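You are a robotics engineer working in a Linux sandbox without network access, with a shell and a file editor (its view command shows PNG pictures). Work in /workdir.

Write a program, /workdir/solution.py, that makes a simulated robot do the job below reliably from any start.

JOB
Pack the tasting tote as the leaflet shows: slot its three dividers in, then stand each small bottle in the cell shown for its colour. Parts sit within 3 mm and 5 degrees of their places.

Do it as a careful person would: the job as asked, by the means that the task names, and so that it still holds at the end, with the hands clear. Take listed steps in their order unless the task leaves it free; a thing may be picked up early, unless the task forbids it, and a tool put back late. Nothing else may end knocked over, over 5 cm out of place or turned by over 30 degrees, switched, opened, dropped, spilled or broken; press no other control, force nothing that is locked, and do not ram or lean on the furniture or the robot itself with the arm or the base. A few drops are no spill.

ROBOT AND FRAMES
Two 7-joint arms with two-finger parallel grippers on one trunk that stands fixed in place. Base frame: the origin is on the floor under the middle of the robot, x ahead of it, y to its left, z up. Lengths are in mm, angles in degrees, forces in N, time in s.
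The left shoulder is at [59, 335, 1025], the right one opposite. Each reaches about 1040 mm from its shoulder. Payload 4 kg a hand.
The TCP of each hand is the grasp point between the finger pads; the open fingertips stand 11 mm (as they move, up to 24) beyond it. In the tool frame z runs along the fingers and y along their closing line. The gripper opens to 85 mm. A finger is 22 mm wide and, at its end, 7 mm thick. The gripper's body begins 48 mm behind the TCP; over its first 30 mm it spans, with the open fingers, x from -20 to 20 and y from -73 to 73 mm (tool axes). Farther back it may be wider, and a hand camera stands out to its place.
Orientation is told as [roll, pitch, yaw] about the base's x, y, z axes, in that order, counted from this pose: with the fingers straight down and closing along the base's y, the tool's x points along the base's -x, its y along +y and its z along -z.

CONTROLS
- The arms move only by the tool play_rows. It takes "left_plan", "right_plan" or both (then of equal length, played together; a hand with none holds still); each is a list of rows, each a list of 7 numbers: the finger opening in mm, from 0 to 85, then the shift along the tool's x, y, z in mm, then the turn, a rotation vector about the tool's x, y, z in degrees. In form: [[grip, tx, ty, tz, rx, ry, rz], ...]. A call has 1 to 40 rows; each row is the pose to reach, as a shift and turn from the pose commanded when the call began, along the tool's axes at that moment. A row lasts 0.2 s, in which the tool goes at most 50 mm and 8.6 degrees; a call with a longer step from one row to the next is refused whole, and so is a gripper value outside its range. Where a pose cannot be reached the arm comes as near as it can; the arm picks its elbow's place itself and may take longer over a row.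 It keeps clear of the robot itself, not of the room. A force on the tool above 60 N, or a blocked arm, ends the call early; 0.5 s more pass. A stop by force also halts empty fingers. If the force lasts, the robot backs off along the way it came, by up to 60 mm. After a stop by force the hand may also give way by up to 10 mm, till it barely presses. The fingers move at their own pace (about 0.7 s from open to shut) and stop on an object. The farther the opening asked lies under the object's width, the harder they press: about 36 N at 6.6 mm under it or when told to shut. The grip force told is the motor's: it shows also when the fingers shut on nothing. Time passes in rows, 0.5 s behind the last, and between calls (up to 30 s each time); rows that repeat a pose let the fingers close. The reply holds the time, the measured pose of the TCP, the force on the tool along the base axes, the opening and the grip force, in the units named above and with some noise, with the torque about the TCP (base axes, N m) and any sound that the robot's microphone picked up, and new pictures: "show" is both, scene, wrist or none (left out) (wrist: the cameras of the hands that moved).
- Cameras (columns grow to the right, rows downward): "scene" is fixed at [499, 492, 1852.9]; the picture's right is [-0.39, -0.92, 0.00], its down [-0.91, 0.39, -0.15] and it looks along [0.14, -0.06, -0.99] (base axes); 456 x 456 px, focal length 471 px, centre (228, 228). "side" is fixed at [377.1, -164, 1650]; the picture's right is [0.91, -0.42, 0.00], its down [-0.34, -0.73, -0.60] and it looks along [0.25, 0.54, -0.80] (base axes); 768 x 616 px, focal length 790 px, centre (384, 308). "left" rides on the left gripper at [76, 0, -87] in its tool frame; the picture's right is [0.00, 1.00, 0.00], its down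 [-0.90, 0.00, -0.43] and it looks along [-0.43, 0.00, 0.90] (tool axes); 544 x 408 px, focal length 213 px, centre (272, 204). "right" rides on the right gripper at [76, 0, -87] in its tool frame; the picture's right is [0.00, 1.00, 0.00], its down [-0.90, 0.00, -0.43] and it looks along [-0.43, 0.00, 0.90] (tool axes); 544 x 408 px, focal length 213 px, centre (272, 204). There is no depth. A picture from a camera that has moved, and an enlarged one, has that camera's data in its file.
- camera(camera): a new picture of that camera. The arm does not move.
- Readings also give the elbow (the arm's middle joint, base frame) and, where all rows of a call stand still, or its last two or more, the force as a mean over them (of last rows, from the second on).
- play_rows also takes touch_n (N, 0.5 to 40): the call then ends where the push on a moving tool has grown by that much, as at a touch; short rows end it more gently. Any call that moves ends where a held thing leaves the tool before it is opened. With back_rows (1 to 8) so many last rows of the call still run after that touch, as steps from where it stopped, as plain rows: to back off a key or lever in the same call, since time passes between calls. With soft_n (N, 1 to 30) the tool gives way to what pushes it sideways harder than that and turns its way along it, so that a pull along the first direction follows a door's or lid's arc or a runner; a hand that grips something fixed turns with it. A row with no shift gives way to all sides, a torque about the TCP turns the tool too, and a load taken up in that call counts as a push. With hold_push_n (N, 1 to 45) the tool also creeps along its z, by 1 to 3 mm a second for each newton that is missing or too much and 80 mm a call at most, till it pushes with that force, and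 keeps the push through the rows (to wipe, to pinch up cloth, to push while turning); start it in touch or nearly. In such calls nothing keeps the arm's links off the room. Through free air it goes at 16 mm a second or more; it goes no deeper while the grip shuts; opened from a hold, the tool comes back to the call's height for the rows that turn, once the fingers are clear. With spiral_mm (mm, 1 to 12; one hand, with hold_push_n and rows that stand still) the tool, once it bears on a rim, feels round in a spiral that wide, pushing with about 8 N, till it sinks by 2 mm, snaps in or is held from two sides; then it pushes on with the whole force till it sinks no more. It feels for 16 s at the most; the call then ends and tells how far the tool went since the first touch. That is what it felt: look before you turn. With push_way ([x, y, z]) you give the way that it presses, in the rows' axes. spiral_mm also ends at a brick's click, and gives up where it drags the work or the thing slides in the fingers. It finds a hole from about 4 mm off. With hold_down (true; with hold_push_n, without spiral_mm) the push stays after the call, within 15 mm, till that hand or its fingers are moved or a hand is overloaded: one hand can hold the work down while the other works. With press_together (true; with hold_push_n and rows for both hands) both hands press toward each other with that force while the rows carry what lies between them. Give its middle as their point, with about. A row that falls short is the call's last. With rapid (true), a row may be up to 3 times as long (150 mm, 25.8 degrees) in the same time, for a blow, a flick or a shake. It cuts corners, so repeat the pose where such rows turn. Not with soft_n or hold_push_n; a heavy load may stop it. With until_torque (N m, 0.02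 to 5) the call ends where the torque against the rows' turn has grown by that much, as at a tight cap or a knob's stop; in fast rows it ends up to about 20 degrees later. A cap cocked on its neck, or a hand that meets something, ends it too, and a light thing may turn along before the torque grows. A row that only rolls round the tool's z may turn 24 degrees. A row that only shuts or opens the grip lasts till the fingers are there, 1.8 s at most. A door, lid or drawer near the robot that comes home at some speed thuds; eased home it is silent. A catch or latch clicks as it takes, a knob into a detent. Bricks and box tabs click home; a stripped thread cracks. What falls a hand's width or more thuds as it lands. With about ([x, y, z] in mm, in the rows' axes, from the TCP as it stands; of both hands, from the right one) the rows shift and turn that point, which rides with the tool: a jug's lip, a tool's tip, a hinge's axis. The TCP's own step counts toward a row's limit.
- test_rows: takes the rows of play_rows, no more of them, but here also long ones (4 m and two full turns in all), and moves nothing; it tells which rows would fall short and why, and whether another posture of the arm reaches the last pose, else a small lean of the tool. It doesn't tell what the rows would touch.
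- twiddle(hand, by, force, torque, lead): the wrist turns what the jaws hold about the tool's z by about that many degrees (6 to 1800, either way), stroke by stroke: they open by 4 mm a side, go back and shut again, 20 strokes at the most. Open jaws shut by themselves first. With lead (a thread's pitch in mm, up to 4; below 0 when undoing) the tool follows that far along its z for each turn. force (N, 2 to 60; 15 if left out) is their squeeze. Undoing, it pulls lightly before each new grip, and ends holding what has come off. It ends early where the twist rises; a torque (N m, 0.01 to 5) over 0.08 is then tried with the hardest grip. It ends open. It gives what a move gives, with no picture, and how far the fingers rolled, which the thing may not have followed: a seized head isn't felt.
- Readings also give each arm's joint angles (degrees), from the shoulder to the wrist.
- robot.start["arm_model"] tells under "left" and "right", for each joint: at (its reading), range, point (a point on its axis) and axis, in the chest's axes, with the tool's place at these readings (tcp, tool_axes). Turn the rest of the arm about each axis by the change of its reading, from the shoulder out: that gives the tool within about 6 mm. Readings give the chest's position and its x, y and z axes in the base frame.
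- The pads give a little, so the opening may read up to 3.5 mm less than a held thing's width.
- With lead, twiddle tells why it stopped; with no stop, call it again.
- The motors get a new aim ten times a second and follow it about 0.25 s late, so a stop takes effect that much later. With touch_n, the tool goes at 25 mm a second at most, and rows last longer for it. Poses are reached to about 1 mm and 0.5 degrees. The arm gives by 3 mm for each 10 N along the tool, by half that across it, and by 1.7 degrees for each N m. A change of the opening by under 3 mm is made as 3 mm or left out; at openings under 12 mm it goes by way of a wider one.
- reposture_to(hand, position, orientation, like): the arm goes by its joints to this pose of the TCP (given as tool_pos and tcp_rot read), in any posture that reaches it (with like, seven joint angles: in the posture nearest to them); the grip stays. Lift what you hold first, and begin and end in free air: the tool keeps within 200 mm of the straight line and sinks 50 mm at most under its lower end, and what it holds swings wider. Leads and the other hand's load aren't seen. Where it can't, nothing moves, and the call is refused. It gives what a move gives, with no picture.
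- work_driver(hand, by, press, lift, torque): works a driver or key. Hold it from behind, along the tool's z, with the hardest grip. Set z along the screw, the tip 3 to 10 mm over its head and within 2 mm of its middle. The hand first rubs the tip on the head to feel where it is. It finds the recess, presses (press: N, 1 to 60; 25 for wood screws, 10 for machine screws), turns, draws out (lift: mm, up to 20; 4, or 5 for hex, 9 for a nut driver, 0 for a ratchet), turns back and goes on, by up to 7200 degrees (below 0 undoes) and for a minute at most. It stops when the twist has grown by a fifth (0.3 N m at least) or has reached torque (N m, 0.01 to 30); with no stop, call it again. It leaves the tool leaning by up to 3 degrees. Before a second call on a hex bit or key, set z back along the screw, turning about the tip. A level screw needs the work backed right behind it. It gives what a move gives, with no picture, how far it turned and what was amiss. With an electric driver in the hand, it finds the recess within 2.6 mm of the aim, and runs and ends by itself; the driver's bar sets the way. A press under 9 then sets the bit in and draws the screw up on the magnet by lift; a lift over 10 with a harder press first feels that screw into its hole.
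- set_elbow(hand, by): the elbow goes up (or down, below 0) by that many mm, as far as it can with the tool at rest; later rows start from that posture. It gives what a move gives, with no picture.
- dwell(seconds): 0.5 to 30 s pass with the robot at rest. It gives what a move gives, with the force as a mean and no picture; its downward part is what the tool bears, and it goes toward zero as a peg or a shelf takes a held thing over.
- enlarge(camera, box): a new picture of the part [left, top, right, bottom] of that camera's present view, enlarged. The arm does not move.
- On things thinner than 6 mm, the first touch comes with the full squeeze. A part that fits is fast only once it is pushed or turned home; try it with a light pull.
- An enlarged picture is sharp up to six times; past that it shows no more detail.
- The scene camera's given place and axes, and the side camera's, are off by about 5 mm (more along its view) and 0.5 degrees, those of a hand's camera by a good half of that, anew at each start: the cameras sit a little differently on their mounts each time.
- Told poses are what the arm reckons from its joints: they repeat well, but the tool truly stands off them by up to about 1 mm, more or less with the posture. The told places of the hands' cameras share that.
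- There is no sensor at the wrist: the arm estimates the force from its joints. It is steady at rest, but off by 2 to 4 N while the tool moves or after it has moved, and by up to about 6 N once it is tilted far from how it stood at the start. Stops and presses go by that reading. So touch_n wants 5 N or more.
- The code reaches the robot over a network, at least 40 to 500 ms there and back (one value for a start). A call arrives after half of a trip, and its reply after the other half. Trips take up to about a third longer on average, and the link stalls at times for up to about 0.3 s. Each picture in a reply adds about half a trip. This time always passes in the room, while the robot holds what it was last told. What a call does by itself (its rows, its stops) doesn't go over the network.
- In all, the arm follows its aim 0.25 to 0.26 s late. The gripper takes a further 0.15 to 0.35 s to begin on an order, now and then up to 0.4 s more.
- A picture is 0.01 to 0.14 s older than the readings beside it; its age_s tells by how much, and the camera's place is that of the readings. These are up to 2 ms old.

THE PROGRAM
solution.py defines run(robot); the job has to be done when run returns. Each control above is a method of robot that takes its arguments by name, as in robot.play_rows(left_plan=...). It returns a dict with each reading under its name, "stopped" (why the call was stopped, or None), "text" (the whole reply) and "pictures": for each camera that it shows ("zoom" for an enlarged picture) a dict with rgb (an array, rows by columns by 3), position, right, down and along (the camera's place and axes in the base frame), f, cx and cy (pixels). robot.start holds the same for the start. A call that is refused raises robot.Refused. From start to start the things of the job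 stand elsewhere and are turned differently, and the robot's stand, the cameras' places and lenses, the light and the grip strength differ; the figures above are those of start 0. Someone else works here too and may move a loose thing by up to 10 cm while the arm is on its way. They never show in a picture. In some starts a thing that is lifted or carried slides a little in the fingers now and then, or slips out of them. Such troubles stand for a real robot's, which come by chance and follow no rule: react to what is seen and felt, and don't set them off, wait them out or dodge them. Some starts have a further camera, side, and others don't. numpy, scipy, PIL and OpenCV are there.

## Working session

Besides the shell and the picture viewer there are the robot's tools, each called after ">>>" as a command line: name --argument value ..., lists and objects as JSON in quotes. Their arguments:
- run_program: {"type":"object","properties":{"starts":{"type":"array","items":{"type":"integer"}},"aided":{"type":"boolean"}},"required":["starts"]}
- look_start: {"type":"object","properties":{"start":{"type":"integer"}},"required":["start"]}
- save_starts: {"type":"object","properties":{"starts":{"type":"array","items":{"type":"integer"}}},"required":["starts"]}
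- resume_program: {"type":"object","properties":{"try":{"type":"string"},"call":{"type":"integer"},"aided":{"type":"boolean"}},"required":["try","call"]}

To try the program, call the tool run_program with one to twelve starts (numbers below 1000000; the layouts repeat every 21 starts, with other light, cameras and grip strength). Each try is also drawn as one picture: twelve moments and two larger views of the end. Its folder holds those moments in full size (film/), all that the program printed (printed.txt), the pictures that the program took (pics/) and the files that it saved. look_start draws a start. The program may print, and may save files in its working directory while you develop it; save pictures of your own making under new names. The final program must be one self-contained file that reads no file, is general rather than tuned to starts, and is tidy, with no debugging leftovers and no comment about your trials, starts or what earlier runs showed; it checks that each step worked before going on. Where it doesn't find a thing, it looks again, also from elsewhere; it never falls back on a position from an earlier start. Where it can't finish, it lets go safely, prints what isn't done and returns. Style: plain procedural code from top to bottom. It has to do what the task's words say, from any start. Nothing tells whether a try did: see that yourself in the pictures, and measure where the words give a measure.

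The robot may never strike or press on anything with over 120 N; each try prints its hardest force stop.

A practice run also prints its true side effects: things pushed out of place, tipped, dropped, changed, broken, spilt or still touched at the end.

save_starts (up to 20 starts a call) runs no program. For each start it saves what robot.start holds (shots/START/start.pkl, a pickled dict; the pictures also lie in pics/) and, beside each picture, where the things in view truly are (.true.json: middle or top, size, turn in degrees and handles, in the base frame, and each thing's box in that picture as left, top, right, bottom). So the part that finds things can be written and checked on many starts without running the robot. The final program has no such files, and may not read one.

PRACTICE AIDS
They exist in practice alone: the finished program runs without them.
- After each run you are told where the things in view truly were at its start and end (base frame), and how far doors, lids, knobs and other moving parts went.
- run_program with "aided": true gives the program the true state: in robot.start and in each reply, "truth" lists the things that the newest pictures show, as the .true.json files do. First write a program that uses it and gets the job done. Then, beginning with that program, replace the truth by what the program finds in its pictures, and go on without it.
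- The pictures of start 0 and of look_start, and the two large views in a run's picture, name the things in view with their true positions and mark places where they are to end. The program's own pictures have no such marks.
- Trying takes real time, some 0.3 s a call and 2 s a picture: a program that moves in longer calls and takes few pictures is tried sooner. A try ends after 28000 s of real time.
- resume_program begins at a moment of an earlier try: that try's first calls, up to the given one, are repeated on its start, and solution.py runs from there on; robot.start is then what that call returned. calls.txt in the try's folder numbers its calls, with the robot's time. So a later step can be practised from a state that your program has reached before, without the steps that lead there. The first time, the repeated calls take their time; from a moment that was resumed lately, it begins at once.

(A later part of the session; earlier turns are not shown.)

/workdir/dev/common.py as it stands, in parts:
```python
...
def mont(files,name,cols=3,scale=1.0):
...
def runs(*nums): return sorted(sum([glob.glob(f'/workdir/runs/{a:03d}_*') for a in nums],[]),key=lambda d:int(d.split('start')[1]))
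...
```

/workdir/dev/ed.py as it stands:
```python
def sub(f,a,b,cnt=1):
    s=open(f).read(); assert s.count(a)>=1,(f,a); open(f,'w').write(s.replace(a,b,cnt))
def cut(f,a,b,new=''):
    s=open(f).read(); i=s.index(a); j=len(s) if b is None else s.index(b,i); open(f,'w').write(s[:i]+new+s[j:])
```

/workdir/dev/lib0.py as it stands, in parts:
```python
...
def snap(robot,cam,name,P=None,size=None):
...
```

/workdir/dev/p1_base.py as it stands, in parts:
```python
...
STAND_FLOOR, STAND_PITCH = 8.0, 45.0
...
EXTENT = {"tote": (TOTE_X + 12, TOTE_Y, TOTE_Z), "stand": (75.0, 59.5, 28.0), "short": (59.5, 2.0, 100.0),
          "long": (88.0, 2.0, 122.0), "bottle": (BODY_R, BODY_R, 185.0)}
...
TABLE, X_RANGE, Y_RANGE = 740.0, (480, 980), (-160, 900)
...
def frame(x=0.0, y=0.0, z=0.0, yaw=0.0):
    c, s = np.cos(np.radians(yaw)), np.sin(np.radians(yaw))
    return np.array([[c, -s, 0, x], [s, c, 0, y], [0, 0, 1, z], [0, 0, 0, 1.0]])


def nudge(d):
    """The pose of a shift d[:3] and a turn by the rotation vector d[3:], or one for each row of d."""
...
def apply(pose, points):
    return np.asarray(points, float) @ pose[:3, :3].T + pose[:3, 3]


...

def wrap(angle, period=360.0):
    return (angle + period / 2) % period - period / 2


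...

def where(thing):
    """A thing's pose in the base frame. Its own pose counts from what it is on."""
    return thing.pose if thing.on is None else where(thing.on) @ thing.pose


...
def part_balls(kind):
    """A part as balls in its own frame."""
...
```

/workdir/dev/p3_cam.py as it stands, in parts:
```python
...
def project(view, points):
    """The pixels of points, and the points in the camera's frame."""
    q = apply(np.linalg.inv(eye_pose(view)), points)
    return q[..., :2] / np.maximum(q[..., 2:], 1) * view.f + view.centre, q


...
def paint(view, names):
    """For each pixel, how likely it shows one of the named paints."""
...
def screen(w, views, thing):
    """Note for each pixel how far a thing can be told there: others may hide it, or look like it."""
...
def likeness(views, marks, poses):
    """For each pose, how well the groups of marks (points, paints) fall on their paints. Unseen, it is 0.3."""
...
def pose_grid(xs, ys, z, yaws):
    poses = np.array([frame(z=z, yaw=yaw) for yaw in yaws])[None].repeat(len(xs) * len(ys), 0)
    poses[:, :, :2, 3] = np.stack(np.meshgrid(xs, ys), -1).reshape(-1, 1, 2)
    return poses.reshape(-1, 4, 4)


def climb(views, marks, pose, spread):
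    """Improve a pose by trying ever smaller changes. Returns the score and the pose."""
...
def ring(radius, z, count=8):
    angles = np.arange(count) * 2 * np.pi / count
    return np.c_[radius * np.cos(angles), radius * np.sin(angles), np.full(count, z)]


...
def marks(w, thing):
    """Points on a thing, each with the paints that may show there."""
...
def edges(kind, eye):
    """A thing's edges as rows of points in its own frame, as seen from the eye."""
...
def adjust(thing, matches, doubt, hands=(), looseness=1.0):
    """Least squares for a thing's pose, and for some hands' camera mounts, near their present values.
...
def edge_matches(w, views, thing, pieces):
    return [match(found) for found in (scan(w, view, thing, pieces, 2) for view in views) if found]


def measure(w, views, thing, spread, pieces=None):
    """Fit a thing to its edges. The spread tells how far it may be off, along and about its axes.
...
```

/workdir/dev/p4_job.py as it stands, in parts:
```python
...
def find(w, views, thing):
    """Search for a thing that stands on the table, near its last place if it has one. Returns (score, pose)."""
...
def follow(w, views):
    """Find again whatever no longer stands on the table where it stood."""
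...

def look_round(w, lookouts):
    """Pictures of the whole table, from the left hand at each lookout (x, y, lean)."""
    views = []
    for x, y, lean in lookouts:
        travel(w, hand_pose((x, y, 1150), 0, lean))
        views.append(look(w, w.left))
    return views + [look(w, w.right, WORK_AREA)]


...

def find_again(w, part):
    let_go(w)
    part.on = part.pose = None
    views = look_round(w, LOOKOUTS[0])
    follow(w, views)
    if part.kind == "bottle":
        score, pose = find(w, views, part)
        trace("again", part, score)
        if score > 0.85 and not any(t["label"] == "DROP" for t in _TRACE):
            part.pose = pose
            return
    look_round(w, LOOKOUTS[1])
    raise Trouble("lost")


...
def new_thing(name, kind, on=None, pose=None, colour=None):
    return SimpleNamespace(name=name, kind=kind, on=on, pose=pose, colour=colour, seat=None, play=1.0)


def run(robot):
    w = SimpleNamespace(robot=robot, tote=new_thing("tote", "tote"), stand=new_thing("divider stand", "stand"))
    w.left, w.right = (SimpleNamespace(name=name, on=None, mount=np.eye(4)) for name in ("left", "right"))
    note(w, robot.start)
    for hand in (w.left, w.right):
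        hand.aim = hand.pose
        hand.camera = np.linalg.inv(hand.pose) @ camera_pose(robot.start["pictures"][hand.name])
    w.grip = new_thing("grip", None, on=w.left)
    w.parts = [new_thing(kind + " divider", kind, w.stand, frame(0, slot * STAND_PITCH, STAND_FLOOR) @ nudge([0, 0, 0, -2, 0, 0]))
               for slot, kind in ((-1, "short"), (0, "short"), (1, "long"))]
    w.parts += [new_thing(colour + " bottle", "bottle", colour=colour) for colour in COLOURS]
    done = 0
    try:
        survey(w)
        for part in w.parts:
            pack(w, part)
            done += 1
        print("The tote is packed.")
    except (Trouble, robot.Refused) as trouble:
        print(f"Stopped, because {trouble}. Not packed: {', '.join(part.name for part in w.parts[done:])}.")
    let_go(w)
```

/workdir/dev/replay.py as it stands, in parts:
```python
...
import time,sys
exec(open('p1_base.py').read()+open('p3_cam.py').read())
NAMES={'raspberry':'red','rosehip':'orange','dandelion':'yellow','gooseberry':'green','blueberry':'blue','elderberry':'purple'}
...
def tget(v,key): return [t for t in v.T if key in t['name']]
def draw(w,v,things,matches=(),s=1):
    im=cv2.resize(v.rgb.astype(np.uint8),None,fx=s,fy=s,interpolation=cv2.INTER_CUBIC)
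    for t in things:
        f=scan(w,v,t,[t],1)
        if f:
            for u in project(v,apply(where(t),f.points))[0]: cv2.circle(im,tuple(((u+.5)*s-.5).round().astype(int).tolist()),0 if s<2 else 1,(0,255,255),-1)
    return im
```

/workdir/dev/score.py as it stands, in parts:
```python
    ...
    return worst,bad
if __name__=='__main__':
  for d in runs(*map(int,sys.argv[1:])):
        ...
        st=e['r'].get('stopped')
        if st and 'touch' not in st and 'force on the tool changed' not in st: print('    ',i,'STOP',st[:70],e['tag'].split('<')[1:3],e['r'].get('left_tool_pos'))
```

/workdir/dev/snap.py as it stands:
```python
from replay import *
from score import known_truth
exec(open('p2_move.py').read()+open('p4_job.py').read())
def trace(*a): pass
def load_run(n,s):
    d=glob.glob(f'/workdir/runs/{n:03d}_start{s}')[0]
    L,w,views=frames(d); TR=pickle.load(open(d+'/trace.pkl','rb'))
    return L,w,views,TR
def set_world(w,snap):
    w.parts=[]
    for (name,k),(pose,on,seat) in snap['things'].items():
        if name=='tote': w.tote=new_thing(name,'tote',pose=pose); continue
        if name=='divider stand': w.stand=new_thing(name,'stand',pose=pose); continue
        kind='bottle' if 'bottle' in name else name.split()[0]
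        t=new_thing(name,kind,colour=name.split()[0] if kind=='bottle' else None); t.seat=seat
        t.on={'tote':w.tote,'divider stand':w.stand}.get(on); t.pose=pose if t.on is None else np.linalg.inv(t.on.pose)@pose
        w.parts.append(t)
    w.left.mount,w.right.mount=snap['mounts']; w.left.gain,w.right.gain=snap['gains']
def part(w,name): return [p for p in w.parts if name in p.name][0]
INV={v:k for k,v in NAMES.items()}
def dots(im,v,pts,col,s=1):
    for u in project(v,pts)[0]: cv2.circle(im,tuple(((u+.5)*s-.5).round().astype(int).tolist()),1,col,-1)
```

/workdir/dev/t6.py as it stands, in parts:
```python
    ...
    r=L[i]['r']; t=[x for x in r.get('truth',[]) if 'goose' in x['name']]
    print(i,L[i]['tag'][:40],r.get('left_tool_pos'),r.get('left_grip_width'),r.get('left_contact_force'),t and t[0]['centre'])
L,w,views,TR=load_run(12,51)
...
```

>>> run_program --starts '[58,59,60,61,62,63,64,65,66,67,68,69]' --aided true

```text
start 58: the program ran to its end; ended at 365 s after 224 calls; force stops 0; side effects: none; picture: runs/018_start58/film.png
truly, at the start (base frame, mm): tasting tote middle [755.0, 417.0, 784.0], turned -6.0 degrees; short divider middle [587.0, 663.0, 798.0], turned -13.0 degrees; short divider middle [577.0, 619.0, 798.0], turned -13.0 degrees; long divider middle [597.0, 707.0, 809.0], turned -13.0 degrees; small elderberry bottle middle [699.0, 268.0, 832.0], turned -17.0 degrees; small gooseberry bottle middle [711.0, -63.0, 832.0], turned 84.0 degrees; small raspberry bottle middle [695.0, 185.0, 832.0], turned 57.0 degrees; small dandelion bottle middle [577.0, 28.0, 832.0], turned 153.0 degrees; small blueberry bottle middle [607.0, 247.0, 832.0], turned -108.0 degrees; small rosehip bottle middle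 [874.0, 49.0, 832.0], turned 29.0 degrees; divider stand middle [586.0, 661.0, 754.0], turned -103.0 degrees
truly, at the end (base frame, mm): tasting tote middle [755.0, 417.0, 784.0], turned -6.0 degrees; short divider middle [727.0, 420.0, 798.0], turned 84.0 degrees; short divider middle [783.0, 415.0, 798.0], turned 84.0 degrees; long divider middle [755.0, 418.0, 809.0], turned -6.0 degrees; small elderberry bottle middle [701.0, 453.0, 840.0], turned -1.0 degrees; small gooseberry bottle middle [756.0, 446.0, 840.0], turned 124.0 degrees; small raspberry bottle middle [814.0, 441.0, 840.0], turned 78.0 degrees; small dandelion bottle middle [697.0, 395.0, 840.0], turned -171.0 degrees; small blueberry bottle middle [753.0, 390.0, 840.0], turned -79.0 degrees; small rosehip bottle middle [809.0, 384.0, 840.0], turned 52.0 degrees; divider stand middle [586.0, 661.0, 754.0], turned -103.0 degrees
Stopped, because lost. Not packed: yellow bottle.

start 59: the program ran to its end; ended at 291 s after 139 calls; force stops 0; side effects: none; picture: runs/018_start59/film.png
truly, at the start (base frame, mm): tasting tote middle [736.0, 365.0, 784.0], turned 72.0 degrees; short divider middle [710.0, 570.0, 798.0], turned -6.0 degrees; short divider middle [705.0, 525.0, 798.0], turned -6.0 degrees; long divider middle [715.0, 615.0, 809.0], turned -6.0 degrees; small elderberry bottle middle [559.0, 1.0, 832.0], turned -32.0 degrees; small gooseberry bottle middle [590.0, 137.0, 832.0], turned 155.0 degrees; small raspberry bottle middle [678.0, -25.0, 832.0], turned -70.0 degrees; small dandelion bottle middle [753.0, 166.0, 832.0], turned -132.0 degrees; small blueberry bottle middle [599.0, 426.0, 832.0], turned 99.0 degrees; small rosehip bottle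 middle [843.0, 182.0, 832.0], turned -64.0 degrees; divider stand middle [710.0, 568.0, 754.0], turned -96.0 degrees
truly, at the end (base frame, mm): tasting tote middle [737.0, 365.0, 784.0], turned 72.0 degrees; short divider middle [728.0, 338.0, 798.0], turned -18.0 degrees; short divider middle [746.0, 392.0, 798.0], turned -18.0 degrees; long divider middle [737.0, 365.0, 809.0], turned 72.0 degrees; small elderberry bottle middle [559.0, 1.0, 832.0], turned -32.0 degrees; small gooseberry bottle middle [644.0, 463.0, 774.0], turned 25.0 degrees; small raspberry bottle middle [727.0, 425.0, 840.0], turned -33.0 degrees; small dandelion bottle middle [753.0, 166.0, 832.0], turned -132.0 degrees; small blueberry bottle middle [573.0, 428.0, 835.0], turned 94.0 degrees; small rosehip bottle middle [843.0, 182.0, 832.0], turned -64.0 degrees; divider stand middle [710.0, 572.0, 754.0], turned -97.0 degrees
Stopped, because lost. Not packed: green bottle, purple bottle, orange bottle, blue bottle, yellow bottle.

start 60: the program ran to its end; ended at 260 s after 162 calls; force stops 0; side effects: none; picture: runs/018_start60/film.png
truly, at the start (base frame, mm): tasting tote middle [605.0, 335.0, 784.0], turned -106.0 degrees; short divider middle [648.0, 550.0, 798.0], turned 8.0 degrees; short divider middle [654.0, 506.0, 798.0], turned 8.0 degrees; long divider middle [642.0, 595.0, 809.0], turned 8.0 degrees; small elderberry bottle middle [611.0, -42.0, 832.0], turned 8.0 degrees; small gooseberry bottle middle [627.0, 34.0, 832.0], turned -14.0 degrees; small raspberry bottle middle [813.0, 78.0, 832.0], turned -103.0 degrees; small dandelion bottle middle [823.0, 284.0, 832.0], turned -10.0 degrees; small blueberry bottle middle [570.0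, 153.0, 832.0], turned -135.0 degrees; small rosehip bottle middle [696.0, 139.0, 832.0], turned -130.0 degrees; divider stand middle [648.0, 549.0, 754.0], turned -82.0 degrees
truly, at the end (base frame, mm): tasting tote middle [604.0, 335.0, 784.0], turned -107.0 degrees; short divider middle [597.0, 307.0, 798.0], turned -17.0 degrees; short divider middle [613.0, 362.0, 798.0], turned -17.0 degrees; long divider middle [605.0, 335.0, 809.0], turned 73.0 degrees; small elderberry bottle middle [648.0, 381.0, 840.0], turned 49.0 degrees; small gooseberry bottle middle [634.0, 144.0, 832.0], turned -9.0 degrees; small raspberry bottle middle [813.0, 78.0, 832.0], turned -103.0 degrees; small dandelion bottle middle [823.0, 284.0, 832.0], turned -10.0 degrees; small blueberry bottle middle [570.0, 153.0, 832.0], turned -135.0 degrees; small rosehip bottle middle [696.0, 139.0, 832.0], turned -130.0 degrees; divider stand middle [648.0, 551.0, 754.0], turned -82.0 degrees
Stopped, because lost. Not packed: green bottle, red bottle, yellow bottle, blue bottle, orange bottle.

start 61: the program ran to its end; ended at 317 s after 169 calls; force stops 0; side effects: none; picture: runs/018_start61/film.png
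truly, at the start (base frame, mm): tasting tote middle [706.0, 411.0, 784.0], turned 93.0 degrees; short divider middle [602.0, 625.0, 798.0], turned 19.0 degrees; short divider middle [617.0, 582.0, 798.0], turned 19.0 degrees; long divider middle [588.0, 668.0, 809.0], turned 19.0 degrees; small elderberry bottle middle [600.0, 109.0, 832.0], turned -146.0 degrees; small gooseberry bottle middle [694.0, 193.0, 832.0], turned -124.0 degrees; small raspberry bottle middle [624.0, 18.0, 832.0], turned -141.0 degrees; small dandelion bottle middle [586.0, 267.0, 832.0], turned -173.0 degrees; small blueberry bottle middle [718.0, -38.0, 832.0], turned 38.0 degrees; small rosehip bottle middle [582.0, 384.0, 832.0], turned 100.0 degrees; divider stand middle [603.0, 624.0, 754.0], turned -71.0 degrees
truly, at the end (base frame, mm): tasting tote middle [708.0, 409.0, 784.0], turned 93.0 degrees; short divider middle [709.0, 380.0, 798.0], turned 2.0 degrees; short divider middle [706.0, 437.0, 798.0], turned 3.0 degrees; long divider middle [708.0, 408.0, 809.0], turned 93.0 degrees; small elderberry bottle middle [642.0, 190.0, 832.0], turned -144.0 degrees; small gooseberry bottle middle [679.0, 408.0, 840.0], turned -105.0 degrees; small raspberry bottle middle [676.0, 463.0, 840.0], turned -100.0 degrees; small dandelion bottle middle [586.0, 267.0, 832.0], turned -173.0 degrees; small blueberry bottle middle [718.0, -38.0, 832.0], turned 38.0 degrees; small rosehip bottle middle [582.0, 384.0, 832.0], turned 100.0 degrees; divider stand middle [602.0, 627.0, 754.0], turned -72.0 degrees
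Stopped, because lost. Not packed: purple bottle, orange bottle, blue bottle, yellow bottle.

start 62: the program ran to its end; ended at 289 s after 135 calls; force stops 0; side effects: none; picture: runs/018_start62/film.png
truly, at the start (base frame, mm): tasting tote middle [690.0, 372.0, 784.0], turned -133.0 degrees; short divider middle [724.0, 606.0, 798.0], turned -12.0 degrees; short divider middle [714.0, 562.0, 798.0], turned -12.0 degrees; long divider middle [733.0, 650.0, 809.0], turned -12.0 degrees; small elderberry bottle middle [681.0, -68.0, 832.0], turned -154.0 degrees; small gooseberry bottle middle [609.0, 80.0, 832.0], turned -87.0 degrees; small raspberry bottle middle [716.0, 165.0, 832.0], turned 6.0 degrees; small dandelion bottle middle [532.0, 200.0, 832.0], turned 150.0 degrees; small blueberry bottle middle [562.0, -21.0, 832.0], turned -72.0 degrees; small rosehip bottle middle [847.0, 104.0, 832.0], turned 179.0 degrees; divider stand middle [723.0, 604.0, 754.0], turned -102.0 degrees
truly, at the end (base frame, mm): tasting tote middle [691.0, 372.0, 784.0], turned -133.0 degrees; short divider middle [672.0, 351.0, 798.0], turned -43.0 degrees; short divider middle [711.0, 393.0, 798.0], turned -43.0 degrees; long divider middle [692.0, 372.0, 809.0], turned 47.0 degrees; small elderberry bottle middle [753.0, 394.0, 840.0], turned -117.0 degrees; small gooseberry bottle middle [661.0, 203.0, 832.0], turned -81.0 degrees; small raspberry bottle middle [716.0, 165.0, 832.0], turned 6.0 degrees; small dandelion bottle middle [532.0, 200.0, 832.0], turned 150.0 degrees; small blueberry bottle middle [562.0, -21.0, 832.0], turned -72.0 degrees; small rosehip bottle middle [847.0, 104.0, 832.0], turned 179.0 degrees; divider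 stand middle [724.0, 606.0, 754.0], turned -102.0 degrees
Stopped, because lost. Not packed: green bottle, red bottle, yellow bottle, blue bottle, orange bottle.

start 63: the program ran to its end; ended at 293 s after 180 calls; force stops 0; side effects: none; picture: runs/018_start63/film.png
truly, at the start (base frame, mm): tasting tote middle [737.0, 382.0, 784.0], turned -89.0 degrees; short divider middle [626.0, 641.0, 798.0], turned -33.0 degrees; short divider middle [602.0, 603.0, 798.0], turned -33.0 degrees; long divider middle [651.0, 679.0, 809.0], turned -33.0 degrees; small elderberry bottle middle [591.0, 373.0, 832.0], turned 7.0 degrees; small gooseberry bottle middle [679.0, 97.0, 832.0], turned -126.0 degrees; small raspberry bottle middle [748.0, 218.0, 832.0], turned -26.0 degrees; small dandelion bottle middle [593.0, 68.0, 832.0], turned 148.0 degrees; small blueberry bottle middle [548.0, 292.0, 832.0], turned 154.0 degrees; small rosehip bottle middle [564.0, 157.0, 832.0], turned 18.0 degrees
truly, at the end (base frame, mm): tasting tote middle [737.0, 382.0, 784.0], turned -89.0 degrees; short divider middle [739.0, 354.0, 798.0], turned 1.0 degrees; short divider middle [738.0, 410.0, 798.0], turned 1.0 degrees; long divider middle [738.0, 382.0, 809.0], turned 91.0 degrees; small elderberry bottle middle [765.0, 438.0, 840.0], turned 26.0 degrees; small gooseberry bottle middle [767.0, 383.0, 840.0], turned -101.0 degrees; small raspberry bottle middle [768.0, 326.0, 840.0], turned -2.0 degrees; small dandelion bottle middle [710.0, 438.0, 840.0], turned -176.0 degrees; small blueberry bottle middle [548.0, 292.0, 832.0], turned 154.0 degrees; small rosehip bottle middle [564.0, 157.0, 832.0], turned 18.0 degrees; divider stand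 middle [627.0, 642.0, 754.0], turned -123.0 degrees
Stopped, because lost. Not packed: yellow bottle, blue bottle, orange bottle.

start 64: the program ran to its end; ended at 415 s after 224 calls; force stops 0; side effects: none; picture: runs/018_start64/film.png
truly, at the start (base frame, mm): tasting tote middle [777.0, 434.0, 784.0], turned 166.0 degrees; short divider middle [602.0, 683.0, 798.0], turned 30.0 degrees; short divider middle [624.0, 644.0, 798.0], turned 30.0 degrees; long divider middle [579.0, 722.0, 809.0], turned 30.0 degrees; small elderberry bottle middle [600.0, 537.0, 832.0], turned 77.0 degrees; small gooseberry bottle middle [719.0, 259.0, 832.0], turned 69.0 degrees; small raspberry bottle middle [610.0, 81.0, 832.0], turned 25.0 degrees; small dandelion bottle middle [507.0, 56.0, 832.0], turned -176.0 degrees; small blueberry bottle middle [549.0, 215.0, 832.0], turned 111.0 degrees; small rosehip bottle middle [612.0, 443.0, 832.0], turned -165.0 degrees
truly, at the end (base frame, mm): tasting tote middle [777.0, 434.0, 784.0], turned 166.0 degrees; short divider middle [750.0, 440.0, 798.0], turned 76.0 degrees; short divider middle [805.0, 426.0, 798.0], turned 76.0 degrees; long divider middle [778.0, 433.0, 809.0], turned -14.0 degrees; small elderberry bottle middle [825.0, 392.0, 840.0], turned 61.0 degrees; small gooseberry bottle middle [771.0, 404.0, 840.0], turned 81.0 degrees; small raspberry bottle middle [715.0, 419.0, 840.0], turned 56.0 degrees; small dandelion bottle middle [839.0, 447.0, 840.0], turned -136.0 degrees; small blueberry bottle middle [785.0, 461.0, 840.0], turned 135.0 degrees; small rosehip bottle middle [729.0, 474.0, 840.0], turned 169.0 degrees; divider stand middle [600.0, 686.0, 754.0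], turned -60.0 degrees
Stopped, because lost. Not packed: orange bottle.

start 65: the program ran to its end; ended at 197 s after 114 calls; force stops 0; side effects: none; picture: runs/018_start65/film.png
truly, at the start (base frame, mm): tasting tote middle [713.0, 376.0, 784.0], turned 132.0 degrees; short divider middle [621.0, 608.0, 798.0], turned 8.0 degrees; short divider middle [627.0, 564.0, 798.0], turned 8.0 degrees; long divider middle [615.0, 653.0, 809.0], turned 8.0 degrees; small elderberry bottle middle [611.0, 183.0, 832.0], turned 94.0 degrees; small gooseberry bottle middle [769.0, 177.0, 832.0], turned -131.0 degrees; small raspberry bottle middle [641.0, 45.0, 832.0], turned 55.0 degrees; small dandelion bottle middle [797.0, -12.0, 832.0], turned 47.0 degrees; small blueberry bottle middle [526.0, 410.0, 832.0], turned 109.0 degrees; small rosehip bottle middle [522.0, -76.0, 832.0], turned -62.0 degrees; divider stand middle [622.0, 607.0, 754.0], turned -82.0 degrees
truly, at the end (base frame, mm): tasting tote middle [715.0, 376.0, 784.0], turned 132.0 degrees; short divider middle [695.0, 397.0, 798.0], turned 42.0 degrees; short divider middle [733.0, 355.0, 798.0], turned 42.0 degrees; long divider middle [714.0, 376.0, 809.0], turned -48.0 degrees; small elderberry bottle middle [731.0, 314.0, 840.0], turned 97.0 degrees; small gooseberry bottle middle [769.0, 177.0, 832.0], turned -131.0 degrees; small raspberry bottle middle [641.0, 45.0, 832.0], turned 55.0 degrees; small dandelion bottle middle [797.0, -12.0, 832.0], turned 47.0 degrees; small blueberry bottle middle [526.0, 410.0, 832.0], turned 109.0 degrees; small rosehip bottle middle [522.0, -76.0, 832.0], turned -62.0 degrees; divider stand middle [621.0, 610.0, 754.0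], turned -83.0 degrees
Stopped, because lost. Not packed: purple bottle, green bottle, red bottle, yellow bottle, blue bottle, orange bottle.

start 66: the program ran to its end; ended at 264 s after 158 calls; force stops 0; side effects: none; picture: runs/018_start66/film.png
truly, at the start (base frame, mm): tasting tote middle [750.0, 388.0, 784.0], turned 121.0 degrees; short divider middle [668.0, 629.0, 798.0], turned 18.0 degrees; short divider middle [682.0, 586.0, 798.0], turned 18.0 degrees; long divider middle [653.0, 672.0, 809.0], turned 18.0 degrees; small elderberry bottle middle [582.0, -93.0, 832.0], turned 77.0 degrees; small gooseberry bottle middle [748.0, 127.0, 832.0], turned 122.0 degrees; small raspberry bottle middle [571.0, 67.0, 832.0], turned 10.0 degrees; small dandelion bottle middle [571.0, 294.0, 832.0], turned 94.0 degrees; small blueberry bottle middle [540.0, 487.0, 832.0], turned 101.0 degrees; small rosehip bottle middle [732.0, -73.0, 832.0], turned -163.0 degrees
truly, at the end (base frame, mm): tasting tote middle [750.0, 388.0, 784.0], turned 121.0 degrees; short divider middle [734.0, 413.0, 798.0], turned 31.0 degrees; short divider middle [764.0, 364.0, 798.0], turned 31.0 degrees; long divider middle [749.0, 388.0, 809.0], turned -59.0 degrees; small elderberry bottle middle [755.0, 324.0, 840.0], turned 115.0 degrees; small gooseberry bottle middle [726.0, 373.0, 840.0], turned 142.0 degrees; small raspberry bottle middle [695.0, 422.0, 840.0], turned 52.0 degrees; small dandelion bottle middle [571.0, 294.0, 832.0], turned 94.0 degrees; small blueberry bottle middle [540.0, 487.0, 832.0], turned 101.0 degrees; small rosehip bottle middle [732.0, -73.0, 832.0], turned -163.0 degrees; divider stand middle [667.0,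 631.0, 754.0], turned -72.0 degrees
Stopped, because lost. Not packed: red bottle, yellow bottle, blue bottle, orange bottle.

start 67: the program ran to its end; ended at 231 s after 113 calls; force stops 0; side effects: none; picture: runs/018_start67/film.png
truly, at the start (base frame, mm): tasting tote middle [697.0, 366.0, 784.0], turned -93.0 degrees; short divider middle [674.0, 633.0, 798.0], turned 22.0 degrees; short divider middle [691.0, 591.0, 798.0], turned 22.0 degrees; long divider middle [657.0, 675.0, 809.0], turned 22.0 degrees; small elderberry bottle middle [564.0, 382.0, 832.0], turned -145.0 degrees; small gooseberry bottle middle [774.0, 167.0, 832.0], turned -39.0 degrees; small raspberry bottle middle [539.0, 64.0, 832.0], turned -125.0 degrees; small dandelion bottle middle [551.0, 155.0, 832.0], turned -53.0 degrees; small blueberry bottle middle [730.0, 55.0, 832.0], turned -26.0 degrees; small rosehip bottle middle [642.0, 105.0, 832.0], turned -57.0 degrees; divider stand middle [674.0, 631.0, 754.0], turned -68.0 degrees
truly, at the end (base frame, mm): tasting tote middle [697.0, 364.0, 784.0], turned -94.0 degrees; short divider middle [696.0, 336.0, 798.0], turned -3.0 degrees; short divider middle [699.0, 393.0, 798.0], turned -3.0 degrees; long divider middle [698.0, 364.0, 809.0], turned 86.0 degrees; small elderberry bottle middle [747.0, 557.0, 764.0], turned 147.0 degrees; small gooseberry bottle middle [774.0, 167.0, 832.0], turned -39.0 degrees; small raspberry bottle middle [539.0, 64.0, 832.0], turned -125.0 degrees; small dandelion bottle middle [551.0, 155.0, 832.0], turned -53.0 degrees; small blueberry bottle middle [730.0, 55.0, 832.0], turned -26.0 degrees; small rosehip bottle middle [642.0, 105.0, 832.0],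 turned -57.0 degrees; divider stand middle [672.0, 635.0, 754.0], turned -68.0 degrees
Stopped, because lost. Not packed: purple bottle, green bottle, red bottle, yellow bottle, blue bottle, orange bottle.

start 68: the program ran to its end; ended at 325 s after 200 calls; force stops 0; side effects: none; picture: runs/018_start68/film.png
truly, at the start (base frame, mm): tasting tote middle [711.0, 296.0, 784.0], turned 115.0 degrees; short divider middle [649.0, 529.0, 798.0], turned 3.0 degrees; short divider middle [651.0, 484.0, 798.0], turned 3.0 degrees; long divider middle [647.0, 574.0, 809.0], turned 3.0 degrees; small elderberry bottle middle [655.0, 51.0, 832.0], turned 14.0 degrees; small gooseberry bottle middle [759.0, -44.0, 832.0], turned -57.0 degrees; small raspberry bottle middle [807.0, 98.0, 832.0], turned -115.0 degrees; small dandelion bottle middle [652.0, -94.0, 832.0], turned 158.0 degrees; small blueberry bottle middle [577.0, 87.0, 832.0], turned 178.0 degrees; small rosehip bottle middle [548.0, 263.0, 832.0], turned 6.0 degrees; divider stand middle [649.0, 527.0, 754.0], turned -87.0 degrees
truly, at the end (base frame, mm): tasting tote middle [711.0, 296.0, 784.0], turned 115.0 degrees; short divider middle [698.0, 321.0, 798.0], turned 25.0 degrees; short divider middle [722.0, 270.0, 798.0], turned 25.0 degrees; long divider middle [711.0, 296.0, 809.0], turned -65.0 degrees; small elderberry bottle middle [709.0, 232.0, 840.0], turned 30.0 degrees; small gooseberry bottle middle [686.0, 283.0, 840.0], turned -34.0 degrees; small raspberry bottle middle [663.0, 334.0, 840.0], turned -100.0 degrees; small dandelion bottle middle [839.0, 273.0, 765.0], turned 170.0 degrees; small blueberry bottle middle [577.0, 87.0, 832.0],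 turned 178.0 degrees; small rosehip bottle middle [548.0, 263.0, 832.0], turned 6.0 degrees; divider stand middle [649.0, 528.0, 754.0], turned -87.0 degrees
Stopped, because lost. Not packed: yellow bottle, blue bottle, orange bottle.

start 69: the program ran to its end; ended at 149 s after 91 calls; force stops 0; side effects: none; picture: runs/018_start69/film.png
truly, at the start (base frame, mm): tasting tote middle [708.0, 372.0, 784.0], turned -103.0 degrees; short divider middle [671.0, 634.0, 798.0], turned 0.0 degrees; short divider middle [671.0, 589.0, 798.0], turned 0.0 degrees; long divider middle [671.0, 679.0, 809.0], turned 0.0 degrees; small elderberry bottle middle [556.0, 409.0, 832.0], turned -78.0 degrees; small gooseberry bottle middle [735.0, 168.0, 832.0], turned 111.0 degrees; small raspberry bottle middle [530.0, -2.0, 832.0], turned -98.0 degrees; small dandelion bottle middle [702.0, -63.0, 832.0], turned 159.0 degrees; small blueberry bottle middle [630.0, 154.0, 832.0], turned 133.0 degrees; small rosehip bottle middle [790.0, 32.0, 832.0], turned 0.0 degrees; divider stand middle [671.0, 632.0, 754.0], turned -90.0 degrees
truly, at the end (base frame, mm): tasting tote middle [708.0, 372.0, 784.0], turned -103.0 degrees; short divider middle [702.0, 344.0, 798.0], turned -13.0 degrees; short divider middle [716.0, 400.0, 798.0], turned -13.0 degrees; long divider middle [705.0, 507.0, 789.0], turned -13.0 degrees; small elderberry bottle middle [556.0, 409.0, 832.0], turned -78.0 degrees; small gooseberry bottle middle [735.0, 168.0, 832.0], turned 111.0 degrees; small raspberry bottle middle [530.0, -2.0, 832.0], turned -98.0 degrees; small dandelion bottle middle [702.0, -63.0, 832.0], turned 159.0 degrees; small blueberry bottle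 middle [630.0, 154.0, 832.0], turned 133.0 degrees; small rosehip bottle middle [790.0, 32.0, 832.0], turned 0.0 degrees; divider stand middle [671.0, 635.0, 754.0], turned -90.0 degrees
Stopped, because lost. Not packed: long divider, purple bottle, green bottle, red bottle, yellow bottle, blue bottle, orange bottle.
```

```bash
cd /workdir/dev; cat > t11.py <<'EOF'
from snap import *
ims=[]
for s,key in ((59,'goose'),(67,'elder'),(68,'dande'),(69,'long')):
    L,w,views,TR=load_run(18,s)
    vs=[v for v in views if 'find_again' in v.tag][-8:]
    t=tget(vs[-1],key)[0]
    print(s,[t['values'] for t in TR if t['label']=='DROP'],t['centre'],t['yaw'],t['tilt'],t['size'])
    for v in vs[:4]:
        c=project(v,t['centre'])[0].astype(int); r=90; x0,y0=np.clip(c-r,0,np.array(v.rgb.shape[1::-1])-2*r)
        im=cv2.resize(v.rgb[y0:y0+2*r,x0:x0+2*r].astype(np.uint8),(300,300),interpolation=cv2.INTER_CUBIC); cv2.putText(im,str(s),(5,20),0,.6,(255,255,0),1); ims.append(im)
mont(ims,'m.png',4)
for i,e in enumerate(L):
    if i>70 and i<80: print(i,e['name'],e['tag'],e['r'].get('time'),e['r'].get('left_tool_pos'),e['r'].get('left_grip_width'),e['r'].get('stopped'))
EOF
python t11.py; python score.py 18 | cut -c1-200
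```

```text
59 [(0.9389190379917202,)] [644.0, 463.0, 774.0] 25.0 83 [49.0, 49.0, 185.0]
67 [(0.9114116688093855,)] [747.0, 557.0, 764.0] 147.0 90 [49.0, 49.0, 185.0]
68 [(0.6822769324553417,)] [839.0, 273.0, 765.0] 170.0 90 [49.0, 49.0, 185.0]
69 [] [705.0, 507.0, 789.0] -13.0 38 [176.0, 4.0, 122.0]
71 play_rows move<move<take<pack<run 121.2 [670.9, 679.6, 863.8] 18.0 None
72 play_rows set_grip<take<pack<run<run 122.9 [670.8, 679.7, 863.8] 4.1 None
73 play_rows move<move<take<pack<run 124.8 [671.2, 679.2, 893.9] 4.1 None
74 camera look<look<take<pack<run None None None None
75 enlarge look<take<pack<run<run None None None None
76 play_rows move<move<put<pack<run 128.4 [708.8, 492.6, 969.0] 0.0 stopped in row 14 (left hand): the held thing left the tool; the commanded pose is now the measured one
77 play_rows move<move<must_move<rise<let_go 130.2 [708.4, 492.8, 1004.9] 0.0 None
78 play_rows move<move<must_move<travel<look_round 132.8 [559.7, 599.4, 1150.3] 85.3 None
79 camera look<look_round<find_again<pack<run None None None None
58 worst 2.1 ok stan 0.54 tote 0.87 held 0.72 seat 0.76 slid []
     207 DROP yellow bottle 1.12
     217 again yellow bottle 0.89
59 worst 0.7 BAD 6 ('small dandelion bottle', [-127.3, -48.7, -8.3], 0) stan 0.60 tote 0.79 held 0.71 seat 0.87 slid []
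     27 moved orange bottle 0.79 0.97 [-4.9 -2.3  0.   0.   0.   0. ]
     123 DROP green bottle 0.94
     132 moved blue bottle 0.17 0.8 [-41.3   3.    0.    0.    0.    0. ]
     132 again green bottle 0.47
60 worst 1.0 BAD 5 ('small dandelion bottle', [41.7, 252.3, -8.3], 0) stan 0.60 tote 0.90 held 0.74 seat 0.84 slid [4, 11, 25]
     102 inserted purple bottle 11.29 stopped in row 27 (left hand): the force on the tool changed by as much as was asked; the commanded pose now lies on the row's line, as far along as the tool got
     135 again green bottle 0.93
     146 DROP green bottle 0.34
     155 again green bottle 0.98
61 worst 1.4 BAD 4 ('small dandelion bottle', [-78.4, 157.3, -8.3], 0) stan 0.66 tote 0.80 held 0.69 seat 0.81 slid []
     80 inserted long divider 73.81 stopped in row 10 (left hand): the force on the tool changed by as much as was asked; the commanded pose now lies on the row's line, as far along as the tool got
     86 inserted long divider 74.71 stopped in row 10 (left hand): the force on the tool changed by as much as was asked; the commanded pose now lies on the row's line, as far along as the tool got
     153 DROP purple bottle 0.34
     162 again purple bottle 0.94
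62 worst 1.9 BAD 5 ('small dandelion bottle', [291.2, 29.0, -8.3], 0) stan 0.59 tote 0.90 held 0.57 seat 0.76 slid []
     119 DROP green bottle 0.43
     128 again green bottle 0.97
63 worst 2.1 BAD 2 ('small blueberry bottle', [86.7, -162.5, -8.3], 0) stan 0.62 tote 0.95 held 0.67 seat 0.80 slid []
     163 DROP yellow bottle 1.32
     173 again yellow bottle 0.82
64 worst 2.1 ok stan 0.58 tote 0.96 held 0.62 seat 0.77 slid []
     207 DROP orange bottle 1.24
     217 again orange bottle 0.81
65 worst 0.9 BAD 5 ('small dandelion bottle', [-286.2, 226.7, -8.3], 0) stan 0.64 tote 0.85 held 0.67 seat 0.73 slid []
     23 moved yellow bottle 0.8 0.97 [-4.8  0.2  0.   0.   0.   0. ]
     45 moved blue bottle 0.79 0.95 [-1.7  6.3  0.   0.   0.   0. ]
     97 DROP purple bottle 1.12
     107 again purple bottle 0.86
66 worst 1.2 BAD 3 ('small dandelion bottle', [68.6, 229.8, -8.3], 0) stan 0.64 tote 0.98 held 0.70 seat 0.79 slid [4, 2, -2]
     111 moved divider stand 0.58 0.73 [-3.5 -3.6  0.  -0.  -0.  -2.1]
     141 DROP red bottle 1.1
     151 again red bottle 0.84
67 worst 0.8 BAD 6 ('small dandelion bottle', [275.7, -103.1, -8.3], 0) stan 0.59 tote 0.88 held 0.71 seat 0.87 slid []
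     23 moved blue bottle 0.81 0.99 [-4.6  2.3  0.   0.   0.   0. ]
     97 DROP purple bottle 0.91
     106 again purple bottle 0.42
68 worst 2.8 BAD 3 ('small dandelion bottle', [-17.9, -78.3, -75.3], 90) stan 0.62 tote 0.90 held 0.65 seat 0.74 slid [-2, 2, 30, 2]
     23 moved yellow bottle 0.65 0.95 [ -9.7 -12.8   0.    0.    0.    0. ]
     23 moved blue bottle 0.81 1.0 [-5.3  1.5  0.   0.   0.   0. ]
     89 moved purple bottle 0.72 0.89 [-7.3 -2.8  0.   0.   0.   0. ]
     89 moved green bottle 0.76 0.95 [-7.1 -6.7  0.   0.   0.   0. ]
     89 moved orange bottle 0.66 0.91 [ -7.  -14.3   0.    0.    0.    0. ]
     151 again red bottle 0.97
     176 moved yellow bottle 0.71 0.9 [4.  5.4 0.  0.  0.  0. ]
     184 DROP yellow bottle 0.68
     193 moved orange bottle 0.73 0.89 [-0.1 10.7  0.   0.   0.   0. ]
     193 again yellow bottle 0.35
69 worst 1.2 BAD 7 ('small dandelion bottle', [482.2, 120.0, -8.3], 0) stan 0.53 tote 0.95 held 0.81 seat 0.87 slid [5]
     76 STOP stopped in row 14 (left hand): the held thing left the tool; the comma ['move', 'put'] [708.8, 492.6, 969.0]
```

View /workdir/dev/m.png

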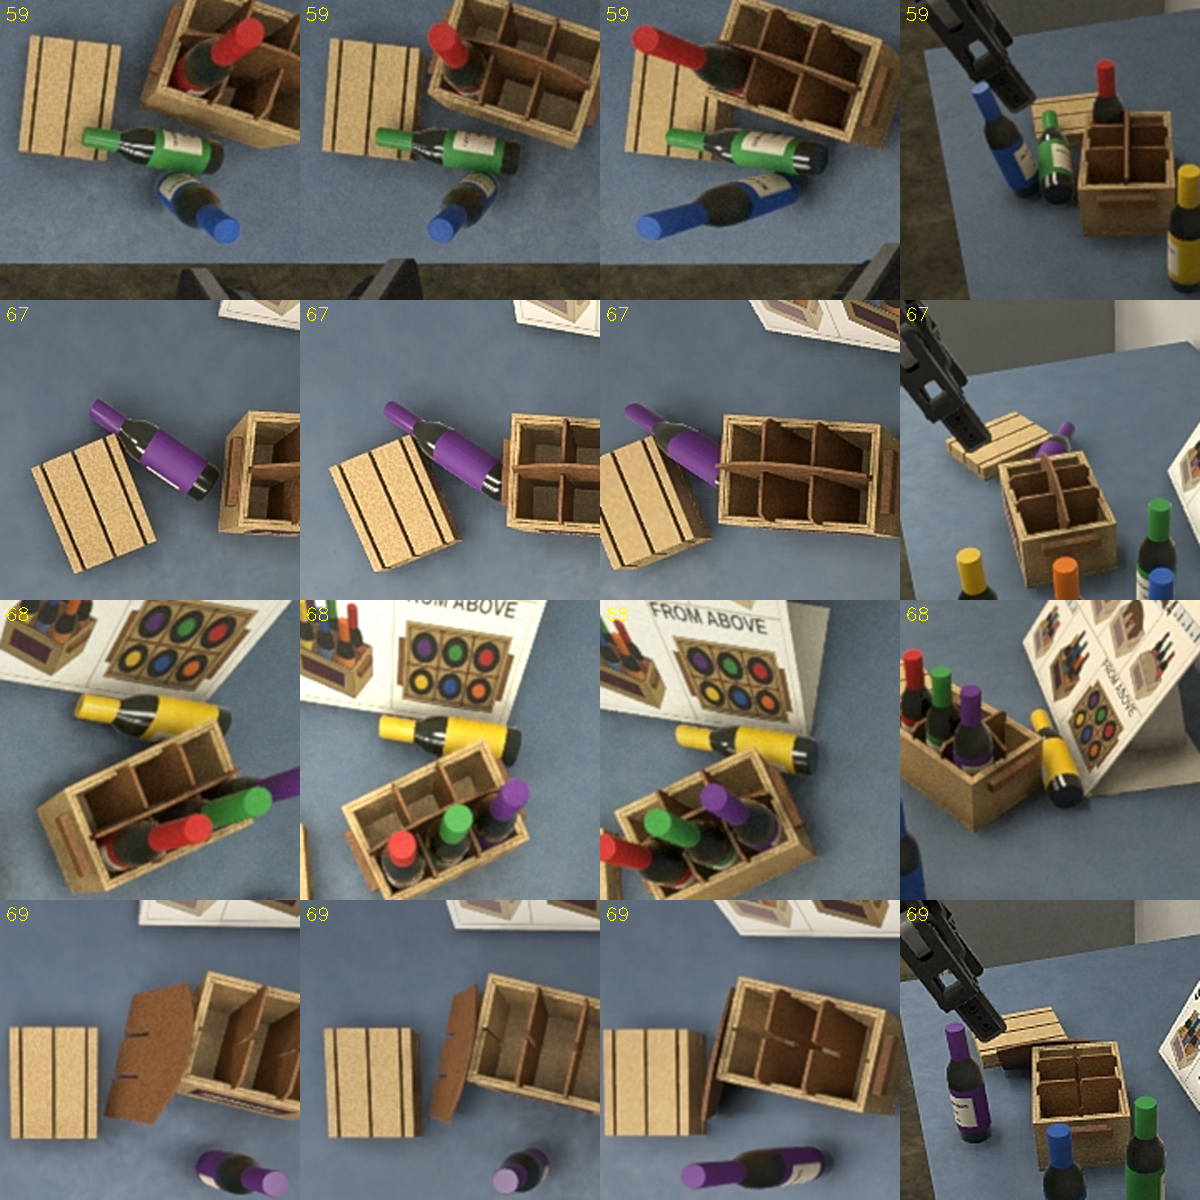

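```bash
cd /workdir/dev; cp p1_base.py p2_move.py p3_cam.py p4_job.py v1/; cat > /tmp/e.py <<'EOF'
from ed import *
sub('p4_job.py','def look_round','''def fit_loose(w, views, part, pose, spread):
    """Fit a part that may lie any way, by its colours and then by its edges. Returns the merit, up to 2."""
    middle = frame(z=EXTENT[part.kind][2] / 2)
    centred = [(points - middle[:3, 3], names) for points, names in marks(w, part)]
    part.on, part.pose = None, climb(views, centred, pose @ middle, spread)[1] @ np.linalg.inv(middle)
    for _ in range(4):
        share = adjust(part, edge_matches(w, views, part, [part]), np.full(6, 2.0))
    return share + likeness(views, marks(w, part), part.pose[None])[0]


def loose_guesses(w, views, part):
    """Rough poses for a part that may lie any way: it is turned about the spots that show its paint."""
    points, names = marks(w, part)[0]
    anchor = frame(*points.mean(0))
    groups = [(points - anchor[:3, 3], names) for points, names in marks(w, part)]
    spots = np.vstack([pose_grid(np.arange(*X_RANGE, 10), np.arange(*Y_RANGE, 10), TABLE + z, [0])
                       for z in range(3, 200, 10)])
    spots = spots[np.argsort(likeness(views, [(ring(5, 0, 3), names)], spots))[-600:]].repeat(200, 0)
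    spots[:, :3, :3] = Rotation.random(len(spots), np.random.default_rng(0)).as_matrix()
    spots = spots[(spots[:, 2] @ np.insert(part_balls(part.kind)[:, :3] - anchor[:3, 3], 3, 1, axis=1).T).min(1) > TABLE - 10]
    found = [climb(views, groups, pose, np.full(6, 10)) for pose in spots[np.argsort(likeness(views, groups, spots))[-12:]]]
    found.sort(key=lambda f: -f[0])
    turns = [0] if part.kind == "bottle" else [0, 90, 180, 270]
    return [pose @ nudge([0, 0, 0, 0, turn, 0]) @ np.linalg.inv(anchor) for _, pose in found[:3] for turn in turns]


def locate(w, views, part):
    """Search for a part in the seats, in the stand, on the table and wherever it may have fallen."""
    part.on = part.pose = None
    rests = [(w.tote, other.seat) for other in w.parts if other.kind == part.kind]
    rests += [(None, find(w, views, part)[1])] if part.kind == "bottle" else [(w.stand, slot) for slot in STAND_SLOTS]
    screen(w, views, part)
    found = []
    for part.on, part.pose in rests:
        colour = likeness(views, marks(w, part), where(part)[None])[0]
        if colour > 0.5:
            share = measure(w, views, part, (3, 3, 0, 0, 0, 0) if part.kind == "bottle" else (12, 1, 0, 2, 0, 0))
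            found.append((colour + share + 0.1, part.on, part.pose))
    for pose in loose_guesses(w, views, part):
        merit = fit_loose(w, views, part, pose, np.full(6, 5))
        found.append((merit + 0.03 * part.pose[2, 2], None, part.pose))
    merit, part.on, part.pose = max(found, key=lambda f: f[0])
    trace("located", part, merit, getattr(part.on, "name", None), where(part)[:3, 3], where(part)[2, 2], np.array([f[0] for f in found]))
    if merit < 1.1:
        part.on = part.pose = None
    return part.pose is not None


def look_round''')
sub('p1_base.py','''def wrap(''','''def wrap(''')
sub('p4_job.py','''    w.parts = [new_thing(kind + " divider", kind, w.stand, frame(0, slot * STAND_PITCH, STAND_FLOOR) @ nudge([0, 0, 0, -2, 0, 0]))
               for slot, kind in ((-1, "short"), (0, "short"), (1, "long"))]''','''    w.parts = [new_thing(kind + " divider", kind, w.stand, slot)
               for kind, slot in zip(("short", "short", "long"), stand_slots())]''')
sub('p4_job.py','for slot in STAND_SLOTS','for slot in stand_slots()')
sub('p1_base.py','''def where(''','''def stand_slots():
    """The poses of the dividers in their stand, where they lean a little."""
    return [nudge([0, k * STAND_PITCH, STAND_FLOOR, -2, 0, 0]) for k in (-1, 0, 1)]


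def where(''')
EOF
PYTHONPATH=. python /tmp/e.py
cat > t12.py <<'EOF'
import snap
from snap import *
from multiprocessing import Pool
LOG=[]
snap.trace=lambda *a:LOG.append(a)
def one(d):
    n=int(d.split('/')[-1][:3]); s=int(d.split('start')[1]); L,w,views,TR=load_run(n,s)
    vs=[v for v in views if 'find_again' in v.tag]
    k=max(i for i,v in enumerate(vs) if i==0 or v.i-vs[i-1].i>8); vs=vs[k:]
    dr=[t for t in TR if t['call']<vs[0].i][-1]
    set_world(w,dr['world']); idx=[v[1] for v in dr['world']['things'].values()].index('grip')-2; p=w.parts[idx]; name=p.name; key=INV.get(name.split()[0],name)
    vs=vs[:int(os.environ.get('NV',4))]
    t=max(tget(vs[-1],key),key=lambda t:t['tilt']*10+(-t['centre'][1]/100))
    t0=time.time(); p.on=p.pose=None; follow(w,vs); ok=locate(w,vs,p); t1=time.time(); a=LOG[-1]
    out=f"{s} {name[:5]} tilt {t['tilt']} merit {a[2]:.2f} {a[3]} tilt {np.degrees(np.arccos(min(1,a[5]))):.0f}"
    if ok: out+=f" err {np.linalg.norm(apply(where(p),(0,0,EXTENT[p.kind][2]/2))-t['centre']):.0f}"
    print(out,np.round(a[6],1).tolist() if len(sys.argv)>3 else '',f'{t1-t0:.1f}s',[x[1].name for x in LOG if x[0]=='moved']); LOG.clear()
    for v in vs: v.paints=None
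    pickle.dump((w,idx),open(f'/tmp/w{s}.pkl','wb'))
    v=vs[1]; im=draw(w,v,[p]*ok,s=2); c=(project(v,t['centre'])[0]*2).astype(int); x0,y0=np.clip(c-150,0,(788,516))
    im=im[y0:y0+300,x0:x0+300].copy(); cv2.putText(im,str(s),(5,20),0,.6,(255,255,0),1); return im
if __name__=='__main__': mont(Pool(2).map(one,runs(*map(int,sys.argv[1].split(',')))),'m.png',6,.8)
EOF
python t12.py 16,18
```

```text
46 short tilt 0 merit 1.42 None tilt 3 err 7  5.7s []
47 short tilt 90 merit 1.22 None tilt 85 err 23  5.1s []
48 short tilt 90 merit 1.29 None tilt 58 err 26  5.2s []
50 long  tilt 26 merit 1.61 None tilt 26 err 1  4.6s ['yellow bottle']
51 long  tilt 90 merit 0.94 None tilt 93  5.8s []
52 long  tilt 0 merit 1.68 tote tilt 0 err 0  6.0s []
58 yello tilt 0 merit 1.72 tote tilt 0 err 1  3.6s []
59 green tilt 83 merit 1.36 None tilt 97 err 18  4.2s ['blue bottle']
60 green tilt 0 merit 1.90 None tilt 0 err 2  4.3s []
64 orang tilt 0 merit 1.77 tote tilt 0 err 1  3.4s []
65 purpl tilt 0 merit 1.61 tote tilt 0 err 1  3.6s []
66 red b tilt 0 merit 1.71 tote tilt 0 err 1  3.8s []
42 short tilt 54 merit 1.13 None tilt 27 err 25  5.5s []
44 short tilt 102 merit 1.41 None tilt 105 err 2  5.0s []
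45 long  tilt 112 merit 1.62 None tilt 113 err 2  5.3s []
53 short tilt 26 merit 1.40 None tilt 28 err 2  5.1s []
54 short tilt 112 merit 1.53 None tilt 111 err 3  6.2s []
56 short tilt 11 merit 1.52 None tilt 11 err 4  6.0s []
61 purpl tilt 0 merit 1.73 None tilt 0 err 1  4.4s []
62 green tilt 0 merit 1.79 None tilt 0 err 1  4.4s []
63 yello tilt 0 merit 1.81 tote tilt 0 err 2  3.9s []
67 purpl tilt 90 merit 1.29 None tilt 57 err 45  3.6s []
68 yello tilt 90 merit 1.66 None tilt 90 err 2  3.6s ['orange bottle']
69 long  tilt 38 merit 1.52 None tilt 38 err 1  4.6s []
```

```bash
cd /workdir/dev; cat > t14.py <<'EOF'
from snap import *
ims=[]
for n,s in ((18,59),(18,67),(16,42),(16,48)):
    L,w,views,TR=load_run(n,s)
    vs=[v for v in views if 'find_again' in v.tag][:4]
    dr=[t for t in TR if t['call']<vs[0].i][-1]
    set_world(w,dr['world']); idx=[v[1] for v in dr['world']['things'].values()].index('grip')-2; p=w.parts[idx]; name=p.name; key=INV.get(name.split()[0],name)
    t=max(tget(vs[-1],key),key=lambda t:t['tilt']*10+(-t['centre'][1]/100))
    p.on=p.pose=None; follow(w,vs); screen(w,vs,p); print(s,t['centre'],t['tilt']); R=[]
    for g in loose_guesses(w,vs,p):
        c0=likeness(vs,marks(w,p),g[None])[0]
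        m=fit_loose(w,vs,p,g,np.full(6,5)); c=likeness(vs,marks(w,p),p.pose[None])[0]
        print('  ',round(c0,2),round(c,2),round(m-c,2),round(np.degrees(np.arccos(p.pose[2,2]))),(apply(p.pose,(0,0,EXTENT[p.kind][2]/2))-t['centre']).round(),end=';'); R.append((m,p.pose))
    print()
    p.pose=max(R,key=lambda r:r[0])[1]
    for v in vs:
        im=draw(w,v,[p],s=2); c=(project(v,t['centre'])[0]*2).astype(int); x0,y0=np.clip(c-150,0,(788,516)); ims.append(im[y0:y0+300,x0:x0+300])
mont(ims,'m.png',4)
EOF
python t14.py
```

```text
59 [644.0, 463.0, 774.0] 83
   0.89 0.86 0.48 97 [ 0.  0. 17.];   0.89 0.87 0.5 97 [ 0.  0. 18.];   0.89 0.87 0.46 93 [-2. -5. 16.];
67 [747.0, 557.0, 764.0] 90
   0.96 0.95 0.32 57 [  6.  21. -39.];   0.93 0.93 0.31 153 [-19. -36.   6.];   0.92 0.93 0.28 152 [-20. -36.   4.];
42 [733.0, 418.0, 845.0] 54
   0.71 0.64 0.45 153 [ -4.  12. -16.];   0.59 0.66 0.43 90 [-11.  16. -16.];   0.61 0.65 0.45 27 [ -4.  15. -19.];   0.55 0.64 0.37 83 [ -8.  13. -11.];   0.7 0.64 0.42 152 [ -5.  13. -16.];   0.57 0.66 0.4 90 [-11.  15. -15.];   0.62 0.65 0.45 26 [ -5.  17. -22.];   0.55 0.65 0.36 82 [ -8.  13. -12.];   0.7 0.65 0.42 12 [  0.  22. -49.];   0.54 0.61 0.38 101 [ -5.  23. -55.];   0.59 0.63 0.45 166 [ -6.  19. -47.];   0.48 0.63 0.41 83 [ -9.  19. -54.];
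48 [670.0, 526.0, 742.0] 90
   0.83 0.77 0.48 93 [-10.  14.  25.];   0.67 0.71 0.49 60 [ 0.  3. 15.];   0.62 0.76 0.43 87 [-10.  13.  25.];   0.68 0.69 0.47 125 [-1.  4. 24.];   0.83 0.76 0.41 84 [-10. -13.  39.];   0.7 0.7 0.57 58 [-1.  4. 27.];   0.67 0.72 0.45 97 [-3. -5. 40.];   0.66 0.74 0.48 130 [-1. -6. 28.];   0.83 0.75 0.43 86 [-10. -11.  42.];   0.66 0.74 0.49 130 [-1. -6. 28.];   0.67 0.72 0.44 97 [-3. -5. 40.];   0.7 0.7 0.57 58 [-1.  4. 26.];
```

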